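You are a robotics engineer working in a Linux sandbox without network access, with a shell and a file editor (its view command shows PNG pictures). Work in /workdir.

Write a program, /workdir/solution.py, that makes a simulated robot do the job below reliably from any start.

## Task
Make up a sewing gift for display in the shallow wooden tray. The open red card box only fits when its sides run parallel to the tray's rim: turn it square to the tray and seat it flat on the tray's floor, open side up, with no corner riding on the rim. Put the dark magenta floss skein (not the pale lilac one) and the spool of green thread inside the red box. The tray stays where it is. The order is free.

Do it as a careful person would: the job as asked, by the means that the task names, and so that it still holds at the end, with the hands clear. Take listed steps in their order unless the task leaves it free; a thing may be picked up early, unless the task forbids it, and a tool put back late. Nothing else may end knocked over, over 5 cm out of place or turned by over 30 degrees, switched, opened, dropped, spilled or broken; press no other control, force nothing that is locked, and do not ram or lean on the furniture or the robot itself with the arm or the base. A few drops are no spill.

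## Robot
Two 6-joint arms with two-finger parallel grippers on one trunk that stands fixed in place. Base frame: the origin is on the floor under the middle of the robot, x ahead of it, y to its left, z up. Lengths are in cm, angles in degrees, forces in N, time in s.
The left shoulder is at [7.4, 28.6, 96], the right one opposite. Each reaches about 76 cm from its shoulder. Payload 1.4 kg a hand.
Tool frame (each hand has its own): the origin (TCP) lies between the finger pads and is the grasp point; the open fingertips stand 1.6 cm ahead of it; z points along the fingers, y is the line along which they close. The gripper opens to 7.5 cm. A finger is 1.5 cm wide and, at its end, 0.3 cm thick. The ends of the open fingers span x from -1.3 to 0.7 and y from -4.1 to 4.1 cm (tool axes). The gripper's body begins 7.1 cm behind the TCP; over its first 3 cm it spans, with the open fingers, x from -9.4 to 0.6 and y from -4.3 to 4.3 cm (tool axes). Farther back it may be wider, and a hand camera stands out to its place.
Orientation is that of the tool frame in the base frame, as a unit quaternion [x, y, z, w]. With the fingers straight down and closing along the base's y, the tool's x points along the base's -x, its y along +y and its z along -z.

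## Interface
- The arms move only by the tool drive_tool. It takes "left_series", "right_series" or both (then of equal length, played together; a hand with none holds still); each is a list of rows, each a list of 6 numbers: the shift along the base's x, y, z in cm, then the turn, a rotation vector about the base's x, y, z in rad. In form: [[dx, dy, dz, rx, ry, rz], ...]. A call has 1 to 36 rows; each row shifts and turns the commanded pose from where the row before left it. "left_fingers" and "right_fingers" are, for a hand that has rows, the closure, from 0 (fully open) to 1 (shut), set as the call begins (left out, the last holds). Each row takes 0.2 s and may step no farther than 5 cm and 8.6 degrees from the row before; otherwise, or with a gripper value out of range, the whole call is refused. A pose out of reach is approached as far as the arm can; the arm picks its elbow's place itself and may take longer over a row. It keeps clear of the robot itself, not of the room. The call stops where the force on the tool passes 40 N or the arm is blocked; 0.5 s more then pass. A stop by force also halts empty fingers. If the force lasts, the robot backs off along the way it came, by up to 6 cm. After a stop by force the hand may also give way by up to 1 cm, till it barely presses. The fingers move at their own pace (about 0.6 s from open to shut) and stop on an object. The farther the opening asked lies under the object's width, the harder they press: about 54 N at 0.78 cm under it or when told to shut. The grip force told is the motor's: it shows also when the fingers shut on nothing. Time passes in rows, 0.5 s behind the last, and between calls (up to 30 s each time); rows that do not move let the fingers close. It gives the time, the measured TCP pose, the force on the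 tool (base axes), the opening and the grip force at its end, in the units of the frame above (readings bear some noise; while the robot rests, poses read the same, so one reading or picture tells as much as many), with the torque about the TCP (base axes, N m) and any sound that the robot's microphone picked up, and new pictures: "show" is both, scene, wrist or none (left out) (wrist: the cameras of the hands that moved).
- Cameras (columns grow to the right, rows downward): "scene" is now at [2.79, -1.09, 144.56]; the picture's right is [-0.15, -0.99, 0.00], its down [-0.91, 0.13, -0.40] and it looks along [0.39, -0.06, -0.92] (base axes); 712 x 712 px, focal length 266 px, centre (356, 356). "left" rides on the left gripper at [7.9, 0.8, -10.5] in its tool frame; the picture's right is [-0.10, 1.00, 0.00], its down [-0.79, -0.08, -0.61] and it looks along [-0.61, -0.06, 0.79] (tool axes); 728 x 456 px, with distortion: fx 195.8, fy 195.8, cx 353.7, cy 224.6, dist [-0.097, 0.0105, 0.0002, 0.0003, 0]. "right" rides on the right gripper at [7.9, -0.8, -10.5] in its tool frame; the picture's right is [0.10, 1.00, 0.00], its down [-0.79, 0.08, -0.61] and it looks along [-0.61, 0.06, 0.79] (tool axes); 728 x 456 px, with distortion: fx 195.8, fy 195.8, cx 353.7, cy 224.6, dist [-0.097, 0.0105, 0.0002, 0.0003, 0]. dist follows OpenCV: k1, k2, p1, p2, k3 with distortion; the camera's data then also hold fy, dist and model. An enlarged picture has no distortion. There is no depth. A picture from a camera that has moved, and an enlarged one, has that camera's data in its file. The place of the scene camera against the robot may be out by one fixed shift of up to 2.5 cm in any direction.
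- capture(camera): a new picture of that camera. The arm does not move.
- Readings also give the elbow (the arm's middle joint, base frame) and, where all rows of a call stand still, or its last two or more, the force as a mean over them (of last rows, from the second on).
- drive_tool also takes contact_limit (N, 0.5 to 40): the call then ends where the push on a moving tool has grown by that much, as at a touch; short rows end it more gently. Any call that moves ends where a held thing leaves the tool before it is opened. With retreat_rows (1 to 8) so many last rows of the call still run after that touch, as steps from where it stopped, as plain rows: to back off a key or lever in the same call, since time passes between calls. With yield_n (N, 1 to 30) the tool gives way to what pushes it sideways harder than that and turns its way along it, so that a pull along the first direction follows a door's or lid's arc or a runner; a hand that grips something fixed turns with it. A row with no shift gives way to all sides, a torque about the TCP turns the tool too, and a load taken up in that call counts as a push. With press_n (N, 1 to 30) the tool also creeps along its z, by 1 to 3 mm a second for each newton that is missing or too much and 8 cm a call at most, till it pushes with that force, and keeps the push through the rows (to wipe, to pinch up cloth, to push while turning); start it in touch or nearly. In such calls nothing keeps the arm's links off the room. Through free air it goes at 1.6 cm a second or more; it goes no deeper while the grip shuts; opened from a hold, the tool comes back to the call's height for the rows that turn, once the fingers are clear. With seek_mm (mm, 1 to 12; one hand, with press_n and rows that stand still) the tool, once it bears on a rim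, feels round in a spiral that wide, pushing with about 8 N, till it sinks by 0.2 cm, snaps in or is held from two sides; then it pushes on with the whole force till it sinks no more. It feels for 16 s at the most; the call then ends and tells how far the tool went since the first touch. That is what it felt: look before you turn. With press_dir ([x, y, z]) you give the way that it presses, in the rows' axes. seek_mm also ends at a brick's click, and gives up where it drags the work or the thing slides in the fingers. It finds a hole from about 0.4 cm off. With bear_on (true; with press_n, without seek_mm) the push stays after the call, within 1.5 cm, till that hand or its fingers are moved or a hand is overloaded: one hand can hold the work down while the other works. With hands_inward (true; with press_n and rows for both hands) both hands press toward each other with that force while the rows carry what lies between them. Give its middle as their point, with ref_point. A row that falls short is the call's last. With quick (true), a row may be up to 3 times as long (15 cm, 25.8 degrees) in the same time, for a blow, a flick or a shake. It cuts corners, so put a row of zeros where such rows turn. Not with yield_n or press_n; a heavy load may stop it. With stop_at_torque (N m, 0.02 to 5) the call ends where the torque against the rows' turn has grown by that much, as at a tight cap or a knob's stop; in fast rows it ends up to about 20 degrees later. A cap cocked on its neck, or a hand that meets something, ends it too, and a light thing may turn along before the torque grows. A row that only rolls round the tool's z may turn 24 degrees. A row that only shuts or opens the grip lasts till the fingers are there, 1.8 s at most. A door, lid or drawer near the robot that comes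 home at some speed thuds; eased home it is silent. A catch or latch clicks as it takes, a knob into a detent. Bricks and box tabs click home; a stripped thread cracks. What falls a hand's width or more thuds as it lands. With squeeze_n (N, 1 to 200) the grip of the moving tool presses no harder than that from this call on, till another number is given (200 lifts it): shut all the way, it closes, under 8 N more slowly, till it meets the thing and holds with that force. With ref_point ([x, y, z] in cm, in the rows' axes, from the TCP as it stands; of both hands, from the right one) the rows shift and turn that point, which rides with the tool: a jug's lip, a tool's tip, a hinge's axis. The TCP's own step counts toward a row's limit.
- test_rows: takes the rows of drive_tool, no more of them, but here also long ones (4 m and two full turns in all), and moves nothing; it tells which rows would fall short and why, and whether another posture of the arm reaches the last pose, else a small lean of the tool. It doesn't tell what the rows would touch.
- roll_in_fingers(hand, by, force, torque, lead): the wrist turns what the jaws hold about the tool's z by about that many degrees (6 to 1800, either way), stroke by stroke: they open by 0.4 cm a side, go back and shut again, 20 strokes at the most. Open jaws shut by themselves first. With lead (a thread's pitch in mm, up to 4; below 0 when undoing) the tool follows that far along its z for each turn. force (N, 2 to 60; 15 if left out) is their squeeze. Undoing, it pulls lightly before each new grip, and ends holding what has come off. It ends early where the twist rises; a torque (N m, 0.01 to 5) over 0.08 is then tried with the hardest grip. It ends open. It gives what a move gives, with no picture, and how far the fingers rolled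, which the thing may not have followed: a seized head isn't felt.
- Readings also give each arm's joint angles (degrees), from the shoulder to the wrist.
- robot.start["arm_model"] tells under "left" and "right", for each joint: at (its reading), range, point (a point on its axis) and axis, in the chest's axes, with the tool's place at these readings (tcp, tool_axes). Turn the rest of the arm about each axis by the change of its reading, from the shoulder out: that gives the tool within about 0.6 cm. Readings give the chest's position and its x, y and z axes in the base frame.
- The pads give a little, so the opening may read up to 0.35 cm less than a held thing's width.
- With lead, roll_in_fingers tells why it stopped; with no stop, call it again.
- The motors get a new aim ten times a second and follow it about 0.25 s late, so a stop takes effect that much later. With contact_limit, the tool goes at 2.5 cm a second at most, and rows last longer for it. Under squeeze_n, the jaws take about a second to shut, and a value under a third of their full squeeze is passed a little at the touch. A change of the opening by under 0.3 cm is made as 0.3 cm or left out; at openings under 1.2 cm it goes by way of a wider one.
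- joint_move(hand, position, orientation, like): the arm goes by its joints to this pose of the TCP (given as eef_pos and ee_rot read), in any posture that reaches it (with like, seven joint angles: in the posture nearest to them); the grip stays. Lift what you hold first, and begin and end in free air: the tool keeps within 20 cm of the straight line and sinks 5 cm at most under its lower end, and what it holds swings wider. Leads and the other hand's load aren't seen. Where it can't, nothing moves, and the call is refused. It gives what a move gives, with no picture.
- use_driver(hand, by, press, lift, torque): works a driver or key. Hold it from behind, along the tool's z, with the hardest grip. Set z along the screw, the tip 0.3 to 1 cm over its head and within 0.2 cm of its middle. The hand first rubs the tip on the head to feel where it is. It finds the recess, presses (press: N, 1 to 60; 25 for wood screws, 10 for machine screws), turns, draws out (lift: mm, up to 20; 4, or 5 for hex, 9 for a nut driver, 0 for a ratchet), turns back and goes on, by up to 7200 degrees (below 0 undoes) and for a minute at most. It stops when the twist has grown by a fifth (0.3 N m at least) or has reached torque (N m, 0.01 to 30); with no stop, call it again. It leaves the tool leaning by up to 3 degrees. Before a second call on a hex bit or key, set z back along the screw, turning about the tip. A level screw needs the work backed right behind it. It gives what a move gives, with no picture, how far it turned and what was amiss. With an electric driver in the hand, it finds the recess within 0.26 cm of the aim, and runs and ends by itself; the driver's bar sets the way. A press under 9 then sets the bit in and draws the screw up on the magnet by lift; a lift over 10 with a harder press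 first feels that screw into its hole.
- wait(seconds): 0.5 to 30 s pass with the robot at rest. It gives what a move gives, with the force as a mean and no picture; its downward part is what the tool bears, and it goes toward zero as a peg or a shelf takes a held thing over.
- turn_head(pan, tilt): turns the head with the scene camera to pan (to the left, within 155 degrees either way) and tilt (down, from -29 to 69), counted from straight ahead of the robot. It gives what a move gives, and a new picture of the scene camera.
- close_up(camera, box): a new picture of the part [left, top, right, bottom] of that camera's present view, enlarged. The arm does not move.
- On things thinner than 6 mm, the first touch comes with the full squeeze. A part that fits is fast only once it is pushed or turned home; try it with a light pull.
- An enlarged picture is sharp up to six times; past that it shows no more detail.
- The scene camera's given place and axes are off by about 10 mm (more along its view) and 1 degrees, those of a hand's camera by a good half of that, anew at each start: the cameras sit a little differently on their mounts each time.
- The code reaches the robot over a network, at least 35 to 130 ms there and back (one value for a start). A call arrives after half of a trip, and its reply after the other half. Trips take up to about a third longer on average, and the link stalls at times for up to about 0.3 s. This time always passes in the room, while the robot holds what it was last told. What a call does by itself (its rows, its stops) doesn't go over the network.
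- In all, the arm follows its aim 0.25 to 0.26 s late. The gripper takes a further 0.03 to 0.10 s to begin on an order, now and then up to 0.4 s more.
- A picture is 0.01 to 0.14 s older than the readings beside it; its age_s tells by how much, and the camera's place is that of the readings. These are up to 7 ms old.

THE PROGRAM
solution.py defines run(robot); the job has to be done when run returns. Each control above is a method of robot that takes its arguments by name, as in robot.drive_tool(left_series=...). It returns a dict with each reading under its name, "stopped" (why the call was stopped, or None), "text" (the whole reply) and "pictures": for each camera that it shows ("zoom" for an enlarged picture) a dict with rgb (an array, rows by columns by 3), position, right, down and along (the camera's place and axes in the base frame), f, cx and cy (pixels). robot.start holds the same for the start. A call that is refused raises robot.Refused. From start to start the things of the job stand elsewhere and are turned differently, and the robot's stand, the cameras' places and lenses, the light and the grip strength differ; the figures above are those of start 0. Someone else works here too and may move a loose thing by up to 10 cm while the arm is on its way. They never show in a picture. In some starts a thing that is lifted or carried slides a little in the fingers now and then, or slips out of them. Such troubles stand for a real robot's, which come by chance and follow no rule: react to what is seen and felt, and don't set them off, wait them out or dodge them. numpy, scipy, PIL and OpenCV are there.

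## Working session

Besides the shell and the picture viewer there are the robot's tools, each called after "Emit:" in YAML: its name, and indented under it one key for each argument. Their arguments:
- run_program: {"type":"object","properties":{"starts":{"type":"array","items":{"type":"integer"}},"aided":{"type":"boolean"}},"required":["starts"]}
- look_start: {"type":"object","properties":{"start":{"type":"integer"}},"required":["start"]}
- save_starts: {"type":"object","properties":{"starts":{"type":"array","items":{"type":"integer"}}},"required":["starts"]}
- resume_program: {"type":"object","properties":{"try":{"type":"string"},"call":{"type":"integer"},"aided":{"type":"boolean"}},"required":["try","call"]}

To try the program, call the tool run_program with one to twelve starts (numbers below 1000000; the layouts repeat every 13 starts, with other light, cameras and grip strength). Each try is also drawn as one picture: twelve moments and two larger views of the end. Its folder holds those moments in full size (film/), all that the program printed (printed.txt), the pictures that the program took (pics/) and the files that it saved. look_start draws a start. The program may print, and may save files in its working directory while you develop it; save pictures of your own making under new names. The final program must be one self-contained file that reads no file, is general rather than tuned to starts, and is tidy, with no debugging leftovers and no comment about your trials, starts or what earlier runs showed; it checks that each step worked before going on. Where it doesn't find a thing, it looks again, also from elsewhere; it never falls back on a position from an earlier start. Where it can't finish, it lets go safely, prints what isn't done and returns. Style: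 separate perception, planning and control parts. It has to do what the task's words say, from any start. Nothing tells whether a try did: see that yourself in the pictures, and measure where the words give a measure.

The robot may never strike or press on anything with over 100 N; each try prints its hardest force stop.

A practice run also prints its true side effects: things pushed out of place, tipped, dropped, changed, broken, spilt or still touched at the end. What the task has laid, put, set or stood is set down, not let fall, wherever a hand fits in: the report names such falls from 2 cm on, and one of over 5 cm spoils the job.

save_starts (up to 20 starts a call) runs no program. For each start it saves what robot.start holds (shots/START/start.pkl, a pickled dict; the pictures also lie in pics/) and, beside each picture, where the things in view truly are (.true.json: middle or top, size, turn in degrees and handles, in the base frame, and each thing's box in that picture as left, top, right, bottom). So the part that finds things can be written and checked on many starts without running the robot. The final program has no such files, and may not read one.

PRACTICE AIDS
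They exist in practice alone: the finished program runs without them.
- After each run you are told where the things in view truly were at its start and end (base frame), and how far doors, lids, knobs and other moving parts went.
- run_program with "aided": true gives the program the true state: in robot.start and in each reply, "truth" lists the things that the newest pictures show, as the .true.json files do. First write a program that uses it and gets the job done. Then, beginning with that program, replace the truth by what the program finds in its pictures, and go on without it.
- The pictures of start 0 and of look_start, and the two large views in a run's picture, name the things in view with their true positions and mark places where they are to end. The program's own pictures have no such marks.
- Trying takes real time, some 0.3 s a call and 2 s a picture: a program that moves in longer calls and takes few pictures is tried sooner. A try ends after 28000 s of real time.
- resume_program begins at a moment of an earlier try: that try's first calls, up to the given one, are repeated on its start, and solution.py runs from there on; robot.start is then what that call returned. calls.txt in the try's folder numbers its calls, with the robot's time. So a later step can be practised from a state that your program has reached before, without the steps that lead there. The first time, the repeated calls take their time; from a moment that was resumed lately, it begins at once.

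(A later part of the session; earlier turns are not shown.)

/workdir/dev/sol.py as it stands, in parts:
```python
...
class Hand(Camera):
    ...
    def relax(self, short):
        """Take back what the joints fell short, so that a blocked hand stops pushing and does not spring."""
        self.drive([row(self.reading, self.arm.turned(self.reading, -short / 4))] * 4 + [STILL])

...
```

```bash
cd /workdir; python3 dev/audit.py 010 | cut -c1-500; grep -h "^errors" runs/010_*/trace.txt | sed 's/.*\(left\|right\).*cam/\1/' | sort -u | tr '\n' ';'; echo; grep -c "relax.*place" runs/010_*/trace.txt | tr '\n' ' '; grep -h -B2 -A2 "relax" runs/010_start3[0-2]/trace.txt | cut -c1-130 | head -70; grep -B22 "tray does not show under" runs/010_start35/trace.txt | cut -c1-140
```

```text
010_start28 maxF 11 #79   magenta floss skein moved [-0.5 -6.3  0. ] y58.0 t1 | #82 Trouble with the skein: the skein does not show where it was. Looking again.
010_start29 maxF 11 
010_start30 maxF 16 #37   red gift box moved [7.8 6.  0. ] y37.0 t0 | #40 Trouble with the box: the box does not show where it was. Looking again. | #95   floss tray moved [ 0.  -0.5  0. ] y2.0 t0
010_start31 maxF 11 #35   red gift box moved [-0.4 -7.2  0. ] y22.0 t0 | #39 Trouble with the box: the box does not show where it was. Looking again.
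010_start32 maxF 10 
010_start33 maxF 10 
010_start34 maxF 9 
010_start35 maxF 11 #35   red gift box moved [-0.3 -9.8  0. ] y-154.0 t0 | #40 Trouble with the box: the box does not show where it was. Looking again. | #80 Trouble with the box: the tray does not show under the box. Looking again.
010_start36 maxF 12 
010_start37 maxF 13 
010_start38 maxF 14 #35   red gift box moved [-1.5  5.4  0. ] y-106.0 t0 | #39 Trouble with the box: the box is no longer where it was. Looking again.
010_start39 maxF 11 #110   thread spool moved [-5.1  7.1  0. ] y51.0 t0 | #114 Trouble with the spool: the spool does not show where it was. Looking again.
left [ 0.11 -0.21 -0.82];left [ 0.2   0.33 -0.94];left [ 0.22 -0.01 -0.67];left [ 0.27 -0.06 -0.95];left [ 0.28 -0.1  -1.1 ];left [ 0.34 -0.09 -1.2 ];left [ 0.53 -0.07 -0.91];left [ 0.99  0.5  -0.75];left [-0.18 -0.18 -0.9 ];left [-0.25  0.45 -0.77];left [-0.39 -0.06 -0.4 ];left [-0.47 -0.34 -0.22];right [ 0.02  0.   -0.66];right [ 0.08 -0.26 -0.12];right [ 0.34 -0.29 -1.43];right [ 0.36  0.11 -1.6 ];right [ 0.4   0.45 -1.25];right [ 1.41  0.34 -1.95];right [-0.23  0.5  -1.34];right [-0.32  1.07  0.22];right [-0.35 -0.28 -0.92];right [-0.45  0.03 -0.05];right [-0.94  0.16 -0.44];right [-1.31 -0.27  0.26];
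runs/010_start28/trace.txt:0 runs/010_start29/trace.txt:0 runs/010_start30/trace.txt:0 runs/010_start31/trace.txt:0 runs/010_start32/trace.txt:0 runs/010_start33/trace.txt:0 runs/010_start34/trace.txt:0 runs/010_start35/trace.txt:0 runs/010_start36/trace.txt:0 runs/010_start37/trace.txt:0 runs/010_start38/trace.txt:0 runs/010_start39/trace.txt:0       #91 t146 l d[ 0.28 -0.04 -0.5 ] r[ 0.1 -0.7  0.1] -> [48.87  6.96 79.64] F[-1.7  0.9  0.6] w0.05 
      #92 t147 l d[ 0.14  0.11 -0.5 ] r[ 0.1 -0.2  0.1] -> [49.01  7.06 79.56] F[-4.6  1.8  3.5] w0.05 
   relax [-0.    0.89  0.17 -1.69  0.84  0.  ] touch_down
      #93 t149 l d[-0.3  -0.07  0.54] r[-0.4  0.7 -0.2] -> [49.    7.06 79.61] F[-0.8 -0.6  1. ] w0.05 
      #94 capture left
--
      #114 t183 l d[ 0.01  0.06 -0.5 ] r[-0.   0.1  0.1] -> [46.86 28.88 77.89] F[-2.8  0.7  3.4] w3.80 
      #115 t185 l d[-0.  -0.1 -0.5] r[ 0.2  0.1 -0.2] -> [46.87 28.72 77.84] F[-1.4 -0.6  8. ] w3.80 
   relax [ 0.11  1.05  0.33 -1.27 -0.24 -0.47] touch_down
      #116 t186 l d[0.02 0.01 0.54] r[ 0.3 -0.  -0.3] -> [46.87 28.74 77.89] F[-1.7 -0.3  3.9] w3.80 
      #117 t190 l d[0. 0. 0.] r[0. 0. 0.] -> [46.83 28.95 77.88] F[-0.5  0.3  0.9] w0.42 
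--
      #128 t211 l d[-0.11  0.24 -0.5 ] r[0.4 0.6 0.3] -> [55.97  2.6  79.  ] F[-1.   0.2  3. ] w0.31 
      #129 t212 l d[-0.3   0.02 -0.5 ] r[ 0.2  0.3 -0.1] -> [55.88  2.46 78.87] F[ 0.1 -1.   4.9] w0.31 
   relax [ 0.11  0.84  0.88  0.34 -0.26  0.02] touch_down
      #130 t214 l d[ 0.52 -0.37  1.01] r[-0.7 -1.4  0. ] -> [55.88  2.41 78.94] F[-3.3  2.6  1.5] w0.31 
      #131 t216 l d[0. 0. 0.] r[0. 0. 0.] -> [56.05  2.54 79.08] F[-0.2  0.   0.3] w2.63 
--
      #161 t269 l d[-0.15 -0.   -0.5 ] r[ 0.3  0.1 -0.1] -> [51.68  2.27 80.11] F[ 2.8 -1.2  1.4] w2.60 
      #162 t270 l d[ 0.06  0.11 -0.5 ] r[ 0.  -0.1 -0. ] -> [51.81  2.46 80.05] F[0.5 0.  4.6] w2.60 
   relax [-0.14  0.21  1.38 -1.51  0.27  0.17] touch_down
      #163 t272 l d[ 0.13 -0.04  0.57] r[-0.2  0.1  0.1] -> [51.81  2.47 80.1 ] F[-5.4  3.1 -0.3] w2.60 
      #164 t274 l d[0. 0. 0.] r[0. 0. 0.] -> [51.79  2.43 80.1 ] F[ 1.9 -1.2  1. ] w4.21 
--
      #85 t136 r d[ 0.01 -0.03 -0.5 ] r[-0.1  0.2  0.2] -> [49.88 -2.57 79.87] F[-1.3  0.2  0.9] w0.04 
      #86 t138 r d[-0.07  0.02 -0.5 ] r[-0.2 -0.1  0.1] -> [49.87 -2.44 79.79] F[-1.4 -0.4  3.5] w0.04 
   relax [ 0.03  0.66  0.43 -0.7  -0.15 -0.23] touch_down
      #87 t139 r d[0.08 0.08 0.54] r[ 0.3 -0.2 -0.1] -> [49.87 -2.42 79.82] F[-0.5 -0.8  1.8] w0.04 
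      #88 capture right
--
      #107 t171 l d[ 0.06  0.05 -0.5 ] r[ 0.1 -0.4  0.1] -> [53.22 36.75 78.17] F[-0.1 -0.2  0.4] w3.82 
      #108 t173 l d[ 0.01 -0.26 -0.5 ] r[-0.2  0.1 -0.3] -> [53.21 36.48 78.03] F[-2.3 -0.2  3.3] w3.82 
   relax [-0.17  0.1   0.06 -0.32 -0.15 -0.17] touch_down
      #109 t174 l d[-0.07  0.14  0.06] r[0.1 0.1 0.1] -> [53.19 36.52 78.03] F[-0.6 -0.7  3.3] w3.82 
      #110 t178 l d[0. 0. 0.] r[0. 0. 0.] -> [53.19 36.61 78.03] F[-0.3  1.4  2.8] w0.29 
--
      #123 t202 l d[-0.05 -0.17 -0.5 ] r[-0.3 -0.3  0.2] -> [52.14  4.51 78.74] F[ 5.4 -1.1  3.8] w0.25 
      #124 t204 l d[-0.03  0.13 -0.5 ] r[-0.1  0.2  0.3] -> [52.16  4.65 78.64] F[-4.   2.2  3.7] w0.25 
   relax [ 0.02 -0.02  1.45 -1.7  -0.14 -0.41] touch_down
      #125 t205 l d[ 0.08 -0.    0.42] r[ 0.3  0.  -0.3] -> [52.18  4.65 78.68] F[-5.9  4.   2. ] w0.25 
      #126 t207 l d[0. 0. 0.] r[0. 0. 0.] -> [52.32  4.6  78.67] F[-3.5  2.3  1.7] w2.56 
--
      #155 t260 r d[-0.05 -0.12 -0.5 ] r[-0.2  0.4  0.1] -> [50.41  1.46 79.52] F[-1.8 -1.3  2.7] w2.56 
      #156 t261 r d[-0.11 -0.03 -0.5 ] r[-0.3  0.3  0. ] -> [50.38  1.54 79.48] F[-4.2 -3.3  5.2] w2.56 
   relax [-0.12  0.62  1.83 -1.6   0.22 -0.22] touch_down
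      #157 t263 r d[0.25 0.24 1.03] r[ 0.3 -0.6 -0.1] -> [50.43  1.6  79.56] F[-7.1 -4.5  0.1] w2.56 
      #158 t266 r d[0. 0. 0.] r[0. 0. 0.] -> [50.49  1.54 79.6 ] F[-0.2  0.4  0.1] w4.18 
--
      #60 t98 r d[-0.17 -0.07 -0.5 ] r[-0.   0.3  0.2] -> [37.37 13.8  79.93] F[1.  0.8 2.4] w0.04 
      #61 t100 r d[-0.01 -0.   -0.5 ] r[ 0.2 -0.1  0.1] -> [37.39 13.79 79.9 ] F[0.1 1.9 4.2] w0.04 
   relax [ 0.01 -0.08  1.87 -1.97  0.52 -0.29] touch_down
      #62 t101 r d[0.16 0.04 0.53] r[-0.3 -0.1 -0.4] -> [37.42 13.78 79.96] F[-1.5 -1.3  0.9] w0.04 
      #63 capture right
--
      #84 t139 l d[-0.04  0.02 -0.5 ] r[-0.2  0.2  0.1] -> [54.99 37.93 77.38] F[-5.9 -1.9  2.4] w3.79 
      #85 t141 l d[-0.01 -0.16 -0.5 ] r[-0.1 -0.  -0.2] -> [55.   37.74 77.35] F[-2.4  0.5  5.7] w3.79 
   relax [ 0.09  1.51  0.4  -1.25 -0.51 -0.02] touch_down
      #86 t142 l d[0.13 0.08 1.03] r[ 0.5 -0.4 -0. ] -> [55.   37.74 77.39] F[3.9 1.2 2.1] w3.79 
      #87 t146 l d[0. 0. 0.] r[0. 0. 0.] -> [54.74 37.57 77.46] F[5.6 2.5 1.3] w0.34 
--
      #99 t168 l d[-0.06 -0.11 -0.5 ] r[-0.1 -0.   0.1] -> [44.13 11.46 77.91] F[0.6 0.2 3. ] w0.23 
      #100 t170 l d[-0.01  0.11 -0.5 ] r[-0.1  0.3  0.3] -> [44.21 11.68 77.9 ] F[ 0.5 -0.3  5.5] w0.23 
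   relax [-0.29  0.91  0.26 -0.92  0.19 -0.1 ] touch_down
      #101 t171 l d[0.11 0.09 0.54] r[-0.2 -0.2  0.1] -> [44.23 11.7  77.91] F[-0.5 -1.3  2.4] w0.23 
      #102 t173 l d[0. 0. 0.] r[0. 0. 0.] -> [44.27 11.76 77.88] F[-0.3 -0.4  1.3] w2.62 
--
      #130 t224 l d[ 0.01  0.08 -0.5 ] r[0.1 0.3 0. ] -> [39.82 11.29 79.23] F[-1.5  0.4  0.2] w2.59 
      #131 t226 l d[ 0.14 -0.04 -0.5 ] r[ 0.1 -0.3 -0.1] -> [39.83 11.33 79.16] F[-3.8  2.2  4. ] w2.59 
   relax [ 0.15  0.59 -0.26 -0.6  -0.04  0.13] touch_down
      #132 t228 l d[-0.21  0.03  0.19] r[ 0.1  0.2 -0. ] -> [39.78 11.25 79.16] F[1.6 0.1 2.8] w2.59 
      #64 capture right
   held box [   2.21    7.44    2.35 -119.15 -119.75   14.99] at [ 54.76 -42.87  82.84   0.09  -0.2   26.95]
      #65 t121 r d[-2.02 47.5   0.05] r[2.4 0.5 3.7] -> [45.33 -0.61 86.71] F[-6.  -5.2 -1.6] w0.03 
      #66 capture right
   held box [   2.22    7.46    2.34 -119.15 -119.74   15.14] at [51.97  3.92 83.03 -0.07  0.15 30.48]
      #67 t124 r d[ 0.24 -0.02 -3.35] r[7.8 4.3 0.4] -> [45.48 -0.45 83.07] F[3.7 3.5 1.6] w0.03 
      #68 t126 r d[ 0.09 -0.18  0.29] r[ 0.5 -0.2 -0.4] -> [45.58 -0.64 83.33] F[ 2.   2.3 -1.1] w0.03 
      #69 capture right
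   held box [   2.23    7.5     2.3  -119.23 -119.76   15.3 ] at [52.02  4.31 80.01  8.85  2.19 30.75]
      #70 capture right
   still holds True
      #71 t129 r d[0.   0.   2.41] r[ 0.  0. -0.] -> [45.77 -0.65 85.94] F[-1.5  0.9 -2.1] w0.03 
      #72 t136 r d[  1.37 -47.17  -0.2 ] r[-10.2  -4.6  -3.5] -> [ 47.18 -47.7   86.65] F[-3.8  2.3 -0.8] w0.03 
      #73 t141 r d[-0.04 -0.12 -6.51] r[-0.3  0.8 -0.3] -> [ 47.35 -47.78  80.28] F[-1.1  0.1  2.3] w0.03 
      #74 t142 r d[-0.21 -0.04 -0.5 ] r[-0.   0.5 -0.3] -> [ 47.08 -47.89  79.71] F[-0.7  0.5  2.3] w0.03 
      #75 t144 r d[ 0.06  0.07 -0.5 ] r[-0.1 -0.1  0.2] -> [ 47.08 -47.71  79.46] F[-3.7  0.7  3.2] w0.03 
      #76 t145 r d[ 0.06 -0.11 -0.5 ] r[-0.2 -0.3 -0. ] -> [ 47.16 -47.97  79.42] F[-1.7  0.5  4.2] w0.03 
   relax [ 0.12  0.53  1.01 -1.52 -0.27  0.11] touch_down
      #77 t147 r d[ 0.08 -0.05  0.59] r[ 0.2 -0.1  0. ] -> [ 47.16 -48.    79.46] F[-1.4  1.6  2.2] w0.03 
      #78 t149 r d[0. 0. 0.] r[0. 0. 0.] -> [ 47.16 -48.    79.46] F[-1.6  1.6  1.4] w1.26 
      #79 t152 r d[0.   0.   9.26] r[0. 0. 0.] -> [ 47.66 -48.18  88.61] F[ 0.2  0.4 -1.9] w1.26 
      #80 t159 r d[-17.66   5.18   9.39] r[ -4.5 -16.3 103.1] -> [ 29.85 -43.03  98.33] F[ 0.8  0.8 -2.7] w7.48 
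Trouble with the box: the tray does not show under the box. Looking again.
```

```bash
cd /workdir; ls dev; wc -l dev/p*.py; cat dev/build.sh; cat dev/p1_base.py
```

```text
audit.py
build.sh
data.py
ed.py
harness.py
kin0.py
margins.py
mkset.py
mont.py
p1_base.py
p2_fit.py
p3_find.py
p4_arm.py
p5_plan.py
p6_control.py
replay.py
seatlog.py
show.py
sol.py
summ.py
t1.py
t10.py
t11.py
t12.py
t13.py
t14.py
t15.py
t16.py
t2.py
t20.py
t21.py
t22.py
t23.py
t24.py
t25.py
t3.py
t4.py
t5.py
t6.py
t7.py
t8.py
t9.py
tr.py
viz.py
  153 dev/p1_base.py
  341 dev/p2_fit.py
  392 dev/p3_find.py
   94 dev/p4_arm.py
  166 dev/p5_plan.py
  441 dev/p6_control.py
 1587 total
#!/bin/bash
cd /workdir; cat dev/p[1-9]_*.py > dev/sol.py
if [ "$1" = final ]; then cp dev/sol.py solution.py; else cat dev/sol.py dev/harness.py > solution.py; fi
python3 -c "import ast;ast.parse(open('/workdir/solution.py').read())" && python3 -m pyflakes dev/sol.py 2>/dev/null; wc -l dev/sol.py
"""Make up a sewing gift: seat the red card box in the wooden tray, then lay the
magenta skein and stand the spool of green thread in it.

Lengths are in cm and angles in degrees; a pose is a 4 x 4 matrix. The file has
four parts: geometry, perception, planning and control.
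"""
from collections import Counter
from contextlib import suppress
from copy import copy
from dataclasses import dataclass
from functools import cached_property
from itertools import product

import cv2
import numpy as np
from scipy import ndimage
from scipy.optimize import least_squares
from scipy.spatial import cKDTree
from scipy.spatial.transform import Rotation

# The things. Each has its origin in the middle of its foot, x along its length.
BOX = np.array([15.0, 13.0, 3.5])
BOX_WALL = 0.15
TRAY = np.array([19.0, 15.0, 2.2])
TRAY_WALL, TRAY_FLOOR = 0.8, 0.3
RIM_WIDTH, RIM_HEIGHT, RIM_CREASE = 0.53, 2.1, 0.45  # as the rounded rim looks
SPOOL_HEIGHT, SPOOL_RADIUS, FLANGE = 4.3, 1.42, 0.2
THREAD_RADIUS, THREAD_END = 1.23, 0.65
SKEIN_LENGTH, SKEIN_WIDTH, SKEIN_HEIGHT = 16.3, 1.3, 0.9

MAGENTA_DEPTH = 1.5  # the least ratio of red and blue to green in the dark skein

# The part of the bench that is searched: x from, to and y from, to.
WORK_AREA = np.array([[28.0, 76.0], [-56.0, 56.0]])

# The gripper, in its tool frame.
FULL_OPENING = 7.5
FINGER_END = np.array([0.05, 0.0, 1.42])    # middle of the edge that ends a finger
FINGER_CORNER = np.array([0.65, 0.17, 0.85])  # as the hand camera sees it; y counts from the pad
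HAND_CAMERA = np.array([8.5, 0.0, -11.2])
FRICTION = np.array([0.15, 0.7, 0.25, 0.12, 0.28, 0.15])  # how far each joint trails its command
TRUNK_FRONT = 24.0  # the hand camera stays ahead of this x while the hand is low

# How the things are handled.
OPENINGS = {"box": (3.6, 1.3), "skein": (3.8, 2.6), "spool": (6.0, 4.2)}  # to take a thing, and to leave it
LEAST_WIDTH = {"box": -1.0, "skein": 0.1, "spool": 1.6}  # the opening while a thing is held
SQUEEZE = {"box": 200, "skein": 25, "spool": 25}  # N
HEADROOM = {"box": 2.6, "skein": 1.6, "spool": 1.4}  # under a carried thing; a wide one dips as the wrist bends
GUARD = 20.0      # N of push that end a move near the things
BOX_BITE = 2.0    # how deep the fingers reach down the box's wall
SPOOL_BITE = 1.2  # how far above the spool's foot they end
VANTAGE = 21.0    # how far above a thing the hand gets an overview of it
HOVER = 6.0       # how far above a grip the hand stops to look
TIPPING = 9.0     # the box's slant as it enters the tray
DIAGONAL = 39.8   # the skein's angle to the box's length
HEAD_TILT = 55.0
GOES = 5          # how often the robot sets about one thing
STILL = [0.0] * 6

TASKS = {"box": "the red box is not seated in the tray",
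         "skein": "the magenta skein is not in the box",
         "spool": "the spool of green thread is not in the box"}


class Trouble(Exception):
    """A step did not go as planned."""


# ----------------------------------------------------------------------------
# Geometry
# ----------------------------------------------------------------------------

def shift(x=0.0, y=0.0, z=0.0):
    pose = np.eye(4)
    pose[:3, 3] = x, y, z
    return pose


def turn(x=0.0, y=0.0, z=0.0):
    """The pose turned by the rotation vector (x, y, z)."""
    pose = np.eye(4)
    pose[:3, :3] = Rotation.from_rotvec([x, y, z], degrees=True).as_matrix()
    return pose


def nudge(step):
    """The pose for a shift (first three numbers) and a turn (last three)."""
    return shift(*step[:3]) @ turn(*step[3:])


def step_of(pose):
    return np.r_[pose[:3, 3], Rotation.from_matrix(pose[:3, :3]).as_rotvec(degrees=True)]


def raised(pose, height):
    return shift(z=height) @ pose


def inverse(pose):
    return np.linalg.inv(pose)


def carry(pose, points):
    return np.asarray(points, float) @ pose[:3, :3].T + pose[:3, 3]


def unit(vectors):
    return vectors / np.maximum(np.linalg.norm(vectors, axis=-1, keepdims=True), 1e-9)


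def heading(pose):
    return np.degrees(np.arctan2(pose[1, 0], pose[0, 0]))


def lean(pose):
    return np.degrees(np.arccos(np.clip(pose[2, 2], -1, 1)))


def wrap(angle, period=360.0):
    return (angle + period / 2) % period - period / 2


def level(pose, height):
    """The pose stood upright at this height."""
    return shift(pose[0, 3], pose[1, 3], height) @ turn(z=heading(pose))


def is_lying(pose):
    return abs(pose[2, 2]) < 0.7


def corners(size):
    """The eight corners of a block that stands on its origin."""
    return np.array(list(product((-0.5, 0.5), (-0.5, 0.5), (0.0, 1.0)))) * size


def ring(size, height):
    """Points round a rectangle at a height."""
    loop = np.array([[-1, -1], [1, -1], [1, 1], [-1, 1], [-1, -1]]) * size[:2] / 2
    points = np.concatenate([np.linspace(a, b, 24) for a, b in zip(loop, loop[1:])])
    return np.column_stack([points, np.full(len(points), height)])


# Points on each thing, for keeping clear of it.
SURFACES = {
    "tray": ring(TRAY - TRAY_WALL, TRAY[2]),
    "box": np.vstack([ring(BOX, BOX[2] * part) for part in (0.4, 0.7, 1.0)]),
    "skein": np.vstack([ring(np.array([SKEIN_LENGTH, SKEIN_WIDTH]), SKEIN_HEIGHT * part) for part in (0.4, 0.9)]),
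    "spool": np.array([[SPOOL_RADIUS * np.cos(angle), SPOOL_RADIUS * np.sin(angle), height]
                       for angle in np.radians(range(0, 360, 20)) for height in np.linspace(0, SPOOL_HEIGHT, 5)]),
}
```

```bash
cd /workdir; cat dev/p6_control.py
```

```text
# ----------------------------------------------------------------------------
# Control: the cameras and the hands
# ----------------------------------------------------------------------------

class Camera:
    def __init__(self, robot, name):
        self.robot, self.name = robot, name

    def look(self):
        return View(self.robot.capture(camera=self.name)["pictures"][self.name])

    def close_up(self, middle, half):
        box = [float(edge) for edge in (*(middle - half), *(middle + half))]
        return View(self.robot.close_up(camera=self.name, box=box)["pictures"]["zoom"])

    def zoom(self, plain, point, reach):
        """An enlarged view of what lies within reach of a point in the camera's present view."""
        half = reach * plain.focal[0] / np.linalg.norm(point - plain.pose[:3, 3])
        if half > plain.size.min() / 2:
            return copy(plain)
        view = self.close_up(np.clip(plain.pixels(point), half, plain.size - half), half)
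        view.pose = plain.pose @ inverse(plain.told) @ view.told
        return view


class Head(Camera):
    def __init__(self, robot):
        super().__init__(robot, "scene")
        self.last = None
        robot.turn_head(pan=0, tilt=HEAD_TILT)

    def survey(self):
        scene = survey(self.look(), self.zoom, self.last)
        self.last = scene or self.last
        return scene


class Hand(Camera):
    """An arm with its gripper and camera.

    Its readings are off by a shift in the world and by a bend in the wrist. These two
    errors are learnt anew whenever its camera sights a thing of known pose.
    """

    def __init__(self, robot, side):
        super().__init__(robot, side)
        self.outward = 1 if side == "left" else -1
        self.arm = Arm(robot.start["arm_model"][side], np.array(robot.start["chest position"]))
        self.errors = np.eye(4), np.eye(4)
        self.camera_error = np.eye(4)
        self.trail = np.zeros(6)  # how far each joint is taken to trail its command
        self.held = None          # the pose of the held thing in the tool frame
        self.taken = None         # the reading at which it was taken
        self.note(robot.start)

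    def note(self, reply):
        self.reading = shift(*reply[f"{self.name}_eef_pos"])
        self.reading[:3, :3] = Rotation.from_quat(reply[f"{self.name}_ee_rot"]).as_matrix()
        self.opening = reply[f"{self.name}_gripper_width"]
        self.borne = reply[f"{self.name}_contact_force"][2]

    def bend(self, readings):
        """The wrist's error in the tool frame; it does not roll with the tool."""
        roll = self.arm.roll(readings)
        return inverse(roll) @ self.errors[1] @ roll

    def as_true(self, reading):
        return self.errors[0] @ reading @ self.bend(reading)

    def as_read(self, poses):
        readings = shifted = inverse(self.errors[0]) @ poses
        for _ in range(2):
            readings = shifted @ inverse(self.bend(readings))
        return readings

    @property
    def pose(self):
        return self.as_true(self.reading)

    def room(self, poses):
        return self.arm.room(self.as_read(poses))

    def look(self):
        view = super().look()
        view.pose = self.pose @ self.camera_error @ inverse(self.reading) @ view.told
        return view

    def learn(self, view, correction):
        """Take it that the hand, and its view with it, truly lies where the correction moves it."""
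        tool, roll, bend = correction @ self.pose, self.arm.roll(self.reading), np.eye(4)
        bend[:3, :3] = self.reading[:3, :3].T @ tool[:3, :3]
        self.errors = shift(*(tool - self.reading)[:3, 3]), roll @ bend @ inverse(roll)
        view.pose = correction @ view.pose

    def find_camera(self):
        """Measure where the camera sits by the fingertips, seen against several parts of the bench."""
        tips = View(self.robot.start["pictures"][self.name]).pixels(carry(self.reading, FINGER_CORNER))
        views = []
        for x, y in ((42, 30), (38, 42), (38, 52), (34, 38), (42, 20)):
            self.go(tool_pose((x, self.outward * y, 92)), opening=FULL_OPENING)
            views.append(self.close_up(tips, np.array([100, 55])))
            told = inverse(self.reading) @ views[-1].told
            found = camera_from_fingers(views, told, self.opening) if len(views) >= 3 else None
            if found is not None:
                self.camera_error = found @ inverse(told)
                return

    def drive(self, rows, opening=None, **options):
        if opening is not None:
            options[f"{self.name}_fingers"] = 1 - opening / FULL_OPENING
        for first in range(0, len(rows), 36):
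            try:
                reply = self.robot.drive_tool(**{f"{self.name}_series": rows[first:first + 36]}, **options)
            except self.robot.Refused as refusal:
                raise Trouble(f"a move of the {self.name} hand was refused: {refusal}") from refusal
            self.note(reply)
            if reply["stopped"]:
                self.trail = np.zeros(6)
                raise Trouble(f"the {self.name} hand was stopped: {reply['stopped']}")

    def go(self, reading, pace=3.0, **options):
        """Move till the readings show a pose, and tell how far each joint fell short.

        A first row takes up the friction of the joints that turn back.
        """
        path = self.arm.path(self.reading, reading, pace)
        angles = self.arm.solve(path)[0]
        turns = wrap(np.diff(angles, axis=0))
        lead = np.clip(self.trail + 8 * turns.sum(0), -FRICTION, FRICTION) - self.trail
        for step in (lead, *turns):
            self.trail = np.clip(self.trail + step, -FRICTION, FRICTION)
        rows = [row(self.reading, self.arm.turned(self.reading, lead)), *map(row, path, path[1:]), STILL]
        self.drive(rows, **options)
        return wrap(angles[-1] - self.arm.solve(self.reading)[0])

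    def move(self, pose, pace=3.0, **options):
        return self.go(self.as_read(pose), pace, **options)

    def relax(self, short):
        """Take back what the joints fell short, so that a blocked hand stops pushing and does not spring."""
        self.drive([row(self.reading, self.arm.turned(self.reading, -short / 4))] * 4 + [STILL])

    def place(self, pose, within=0.2):
        """Move gently, and then make up for what the soft joints fall short."""
        short = np.zeros(6)
        for _ in range(3):
            miss = step_of(inverse(self.pose) @ pose)
            if np.linalg.norm(miss[:3]) < within and np.linalg.norm(miss[3:]) < 4 * within:
                return
            short += self.move(pose, 0.6, contact_limit=GUARD)
        missed = np.linalg.norm((self.pose - pose)[:3, 3])
        wound_up = np.linalg.norm((self.arm.turned(self.reading, short) - self.reading)[:3, 3])
        if missed > 0.25 and wound_up > 0.8:
            self.relax(short)
        if missed > 1.5:
            raise Trouble(f"the {self.name} hand does not get where it should")

    def touch_down(self, pose, beyond=0.8):
        """Sink on to a pose in short steps till something bears the hand, at most `beyond` below it."""
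        short, stalls = np.zeros(6), 0
        if self.pose[2, 3] > pose[2, 3] + 1.2:
            short += self.move(raised(pose, 0.7), 0.5, contact_limit=GUARD)
        while self.pose[2, 3] > pose[2, 3] - beyond + 0.2:
            before = self.pose[2, 3]
            short += self.move(raised(pose, before - 0.5 - pose[2, 3]), 0.25, contact_limit=GUARD)
            stalls = stalls + 1 if self.pose[2, 3] > before - 0.2 else 0
            if stalls and (self.borne > 3.0 or stalls > 3):
                return self.relax(short)

    def set_fingers(self, opening, **options):
        self.drive([STILL] * 6, opening, **options)

    def park(self):
        """Stand aside, out of the head camera's way."""
        with suppress(Trouble):
            self.go(tool_pose((30, 43 * self.outward, 98), -40 * self.outward, 35), opening=FULL_OPENING)


# ----------------------------------------------------------------------------
# Control: keeping the hand and the things in sight
# ----------------------------------------------------------------------------

def check_unmoved(name, seen, known, distance=3.0):
    change = step_of(inverse(known) @ seen)
    if np.linalg.norm(change[:3]) > distance or (name != "spool" and abs(change[5]) > 10):
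        raise Trouble(f"the {name} is no longer where it was")


def take_bearings(hand, scene):
    """Learn the hand's errors, however large, from a look down on the box."""
    box = scene.poses["box"]
    hand.move(vantage(hand, box[:3, 3]))
    seen, view = find_box(hand.look(), hand.zoom)
    if seen is not None:
        seen = seen @ turn(z=180 * (seen[:3, 0] @ box[:3, 0] < 0))
        fit = settle_box(view, seen, seen @ inverse(box) @ scene.poses["tray"])
    if seen is None or not fit.good(35, 0.6):
        raise Trouble(f"the {hand.name} hand's camera does not show the box")
    check_unmoved("box", fit.pose, box, 7.0)
    hand.learn(view, box @ inverse(fit.pose))


def sight_box(hand, scene):
    """Learn the hand's errors from a close look at the box, which must be where it was."""
    view, box = hand.look(), scene.poses["box"]
    fit = best_fit([fit_box(view, box, [2, 2, 0.7, 1.5, 1.5, 5], search, scene.poses["tray"]) for search in (10, 35)])
    if not fit.good(35, 0.5):
        raise Trouble("the box does not show where it was")
    check_unmoved("box", fit.pose, box)
    hand.learn(view, box @ inverse(fit.pose))
    return view


def sight_tray(hand, scene):
    """Learn the hand's errors from a look at the empty tray."""
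    view, tray = hand.look(), scene.poses["tray"]
    for spread in ((0,), (-1.5, 0, 1.5)):
        fit = best_fit([fit_tray(view, tray @ shift(x, y), [0.6, 0.6, 0.5, 1, 1, 1], None, scene.poses["box"])
                        for x, y in product(spread, spread)])
        if fit.good(50, 0.7):
            break
    if not fit.good(35, 0.55):
        raise Trouble("the tray does not show where it was")
    hand.learn(view, tray @ inverse(fit.pose))


def see_loose(name, view, guess):
    """The pose of the skein or the spool that rests near a guess."""
    seen = (track_skein if name == "skein" else track_spool)(view, guess)
    if seen is None:
        raise Trouble(f"the {name} does not show where it was")
    check_unmoved(name, seen, guess)
    return seen


def pinches(hand, box):
    """Whether the fingers' ends are on an end wall of a box with this pose."""
    x, y, z = np.abs(carry(inverse(box) @ hand.pose, FINGER_END))
    return abs(x - BOX[0] / 2) < 1.5 and y < BOX[1] / 2 + 0.5 and z < BOX[2] + 0.5


def see_held(name, hand, view, tray=None):
    """Measure anew how the thing sits in the fingers."""
    guess = hand.pose @ hand.held
    if name == "box":
        fit = track_box(view, guess, tray)
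        seen = fit.pose if fit.good(25, 0.55) and pinches(hand, fit.pose) else None
    elif name == "skein":
        seen = track_skein(view, guess)
    else:
        fit = fit_outline(view, spool_outline, guess, [0.5, 0.5, 0.5, 4, 4, 0.1], 12)
        seen = fit.pose if fit.good(10, 0.3) else None
    if hand.opening < LEAST_WIDTH[name] or (seen is None and name == "box"):
        raise Trouble(f"the {name} is not in the hand as it should be")
    if seen is not None:
        hand.held = inverse(hand.pose) @ seen


# ----------------------------------------------------------------------------
# Control: the steps
# ----------------------------------------------------------------------------

def take(name, plan, scene):
    """Come down on a thing, looking at it at every stage, and shut the fingers on it."""
    hand, pose = plan.hand, scene.poses[name]
    hand.move(raised(pose @ plan.grip, HOVER + 2), opening=OPENINGS[name][0])
    for height in (4.0, 2.0 if name == "skein" else 0.0, None):
        if name == "box":
            sight_box(hand, scene)
        else:
            pose = scene.poses[name] = see_loose(name, hand.look(), pose)
        if height is not None:
            hand.place(raised(pose @ plan.grip, height))
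    if name == "skein":
        hand.touch_down(pose @ plan.grip, 1.3)
        pose = raised(pose, (hand.pose - pose @ plan.grip)[2, 3])
    else:
        hand.place(pose @ plan.grip)
    hand.set_fingers(0.0, squeeze_n=SQUEEZE[name])
    hand.held, hand.taken = inverse(hand.pose) @ pose, hand.reading
    if hand.opening < LEAST_WIDTH[name]:
        raise Trouble(f"the fingers missed the {name}")


def bring(name, plan, scene, goal, errors=None):
    """Lift the held thing, see that it came along, and carry it level to above its goal."""
    hand = plan.hand
    start = hand.pose @ hand.held
    height = carrying_height(name, scene, start, goal)
    hand.place(raised(start, height - start[2, 3]) @ inverse(hand.held), 0.4)
    see_held(name, hand, hand.look())
    hand.errors = errors or hand.errors
    hand.move(raised(goal, height - goal[2, 3]) @ inverse(hand.held), 1.5)


def let_go(name, hand):
    hand.held = None
    hand.set_fingers(OPENINGS[name][1], squeeze_n=200)


def still_holds(name, hand):
    """Whether the thing is still between the fingers; the box's wall is too thin to be felt there."""
    if name != "box":
        return hand.opening >= LEAST_WIDTH[name]
    fit = track_box(hand.look(), hand.pose @ hand.held)
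    return not fit.good(25, 0.55) or pinches(hand, fit.pose)


def put_back(name, hand, scene):
    """Set what the hand still holds down where it was taken."""
    origin = hand.as_true(hand.taken)
    if np.linalg.norm((hand.pose - origin)[:2, 3]) > 2:
        height = max(hand.pose[2, 3], scene.bench + SPOOL_HEIGHT + 2 + (origin[2, 3] - scene.bench))
        hand.move(raised(hand.pose, height - hand.pose[2, 3]), 0.7)
        hand.move(raised(origin, height - origin[2, 3]), 1.5)
    hand.touch_down(origin)


def withdraw(name, hand, scene):
    """Leave the hand empty and parked, whatever state a step has left it in."""
    if hand.held is not None:
        with suppress(Trouble):
            if still_holds(name, hand):
                put_back(name, hand, scene)
        with suppress(Trouble):
            let_go(name, hand)
    if hand.pose[2, 3] < scene.bench + 10:
        with suppress(Trouble):
            hand.move(raised(hand.pose, scene.bench + 12 - hand.pose[2, 3]), 0.8)
    hand.park()


def seat_box(plan, scene):
    """Put one long edge of the box into the tray, slide it up to the rim and lower the other edge."""
    hand = plan.hand
    seat = inverse(scene.poses["tray"]) @ plan.goal @ shift(x=-0.3 * np.sign(plan.grip[0, 3]))
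    low = np.sign((inverse(plan.goal) @ plan.stages[0])[1, 2])
    at_box, at_tray = hand.errors, None
    if not scene.within("tray", scene.poses["box"][:3, 3], 4.0):
        for pose in (vantage(hand, plan.goal[:3, 3]), *(raised(plan.goal @ plan.grip, HOVER + more) for more in (3, -1))):
            hand.move(pose)
            sight_tray(hand, scene)
        hand.move(raised(hand.pose, 4))
        at_tray, hand.errors = hand.errors, at_box
    take("box", plan, scene)
    bring("box", plan, scene, plan.goal @ shift(y=-low), at_tray)

    def measure():
        view = hand.look()
        see_held("box", hand, view, scene.poses["tray"])
        box = hand.pose @ hand.held
        fit = fit_tray(view, scene.poses["tray"], [0.7, 0.7, 0.05, 0.15, 0.15, 1.5], None, box)
        if fit.share < 0.3:
            raise Trouble("the tray does not show under the box")
        if fit.good(15, 0.5):
            scene.poses["tray"] = fit.pose
        scene.poses["box"] = box

    def target(*slant):
        return scene.poses["tray"] @ seat @ entering(low, *slant) @ inverse(hand.held)

    for push in (0.0, 0.2, 0.4):
        for slant in ((TIPPING, 1.0, 2.8), (TIPPING, 0.8, 0.7), (TIPPING, 0.1, 0.7), (6, -push, 0.6), (3, 0.1 - push, 0.5)):
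            measure()
            hand.place(target(*slant), 0.12)
        measure()
        hand.touch_down(target(0, 0.1, 0))
        measure()
        if scene.seated(1.0):
            return let_go("box", hand)
        hand.place(raised(hand.pose, 2.5), 0.4)
    raise Trouble("the box does not go down into the tray")


def put_in_box(name, plan, scene):
    hand = plan.hand
    take(name, plan, scene)
    bring(name, plan, scene, plan.goal)
    for height in (BOX[2] + 0.7, 1.8):
        see_held(name, hand, sight_box(hand, scene))
        hand.place(raised(plan.goal, height) @ inverse(hand.held))
    hand.touch_down(plan.goal @ inverse(hand.held))
    let_go(name, hand)


def look_round(head, hands):
    """Survey the bench by the head, and look for what that misses from over the bench with each hand."""
    scene = head.survey() or head.survey()
    for hand, y in product(hands, (12, 38)):
        if scene and len(scene.poses) == len(SURFACES):
            break
        with suppress(Trouble):
            if scene:
                take_bearings(hand, scene)
            hand.move(tool_pose((44, y * hand.outward, 100), 0, 20))
            scene = scene or survey(hand.look(), hand.zoom)
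            if scene:
                find_loose(hand.look(), scene)
        hand.park()
    return scene


def move_thing(name, scene, hands):
    """One go at taking a thing to its place; the hand ends empty and parked."""
    hand = plan_move(name, scene, hands).hand
    try:
        take_bearings(hand, scene)
        plan = plan_move(name, scene, [hand])
        if name == "box":
            seat_box(plan, scene)
        else:
            put_in_box(name, plan, scene)
    finally:
        withdraw(name, hand, scene)


def run(robot):
    head, hands = Head(robot), [Hand(robot, side) for side in ("left", "right")]
    for hand in hands:
        with suppress(Trouble):
            hand.find_camera()
        hand.park()
    goes = Counter()
    while True:
        scene = look_round(head, hands)
        if scene is None:
            print("Not done: the red box or the wooden tray was not found.")
            return
        unfinished = scene.unfinished()
        name = next((name for name in unfinished if name in scene.poses and goes[name] < GOES), None)
        if name is None:
            break
        goes[name] += 1
        try:
            move_thing(name, scene, hands)
        except Trouble as trouble:
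            print(f"Trouble with the {name}: {trouble}. Looking again.")
    for name in unfinished:
        print(f"Not done: {TASKS[name]}" + ("." if name in scene.poses else "; it was not found."))
    if not unfinished:
        print("Done: the box is seated in the tray, with the skein and the spool in it.")
```

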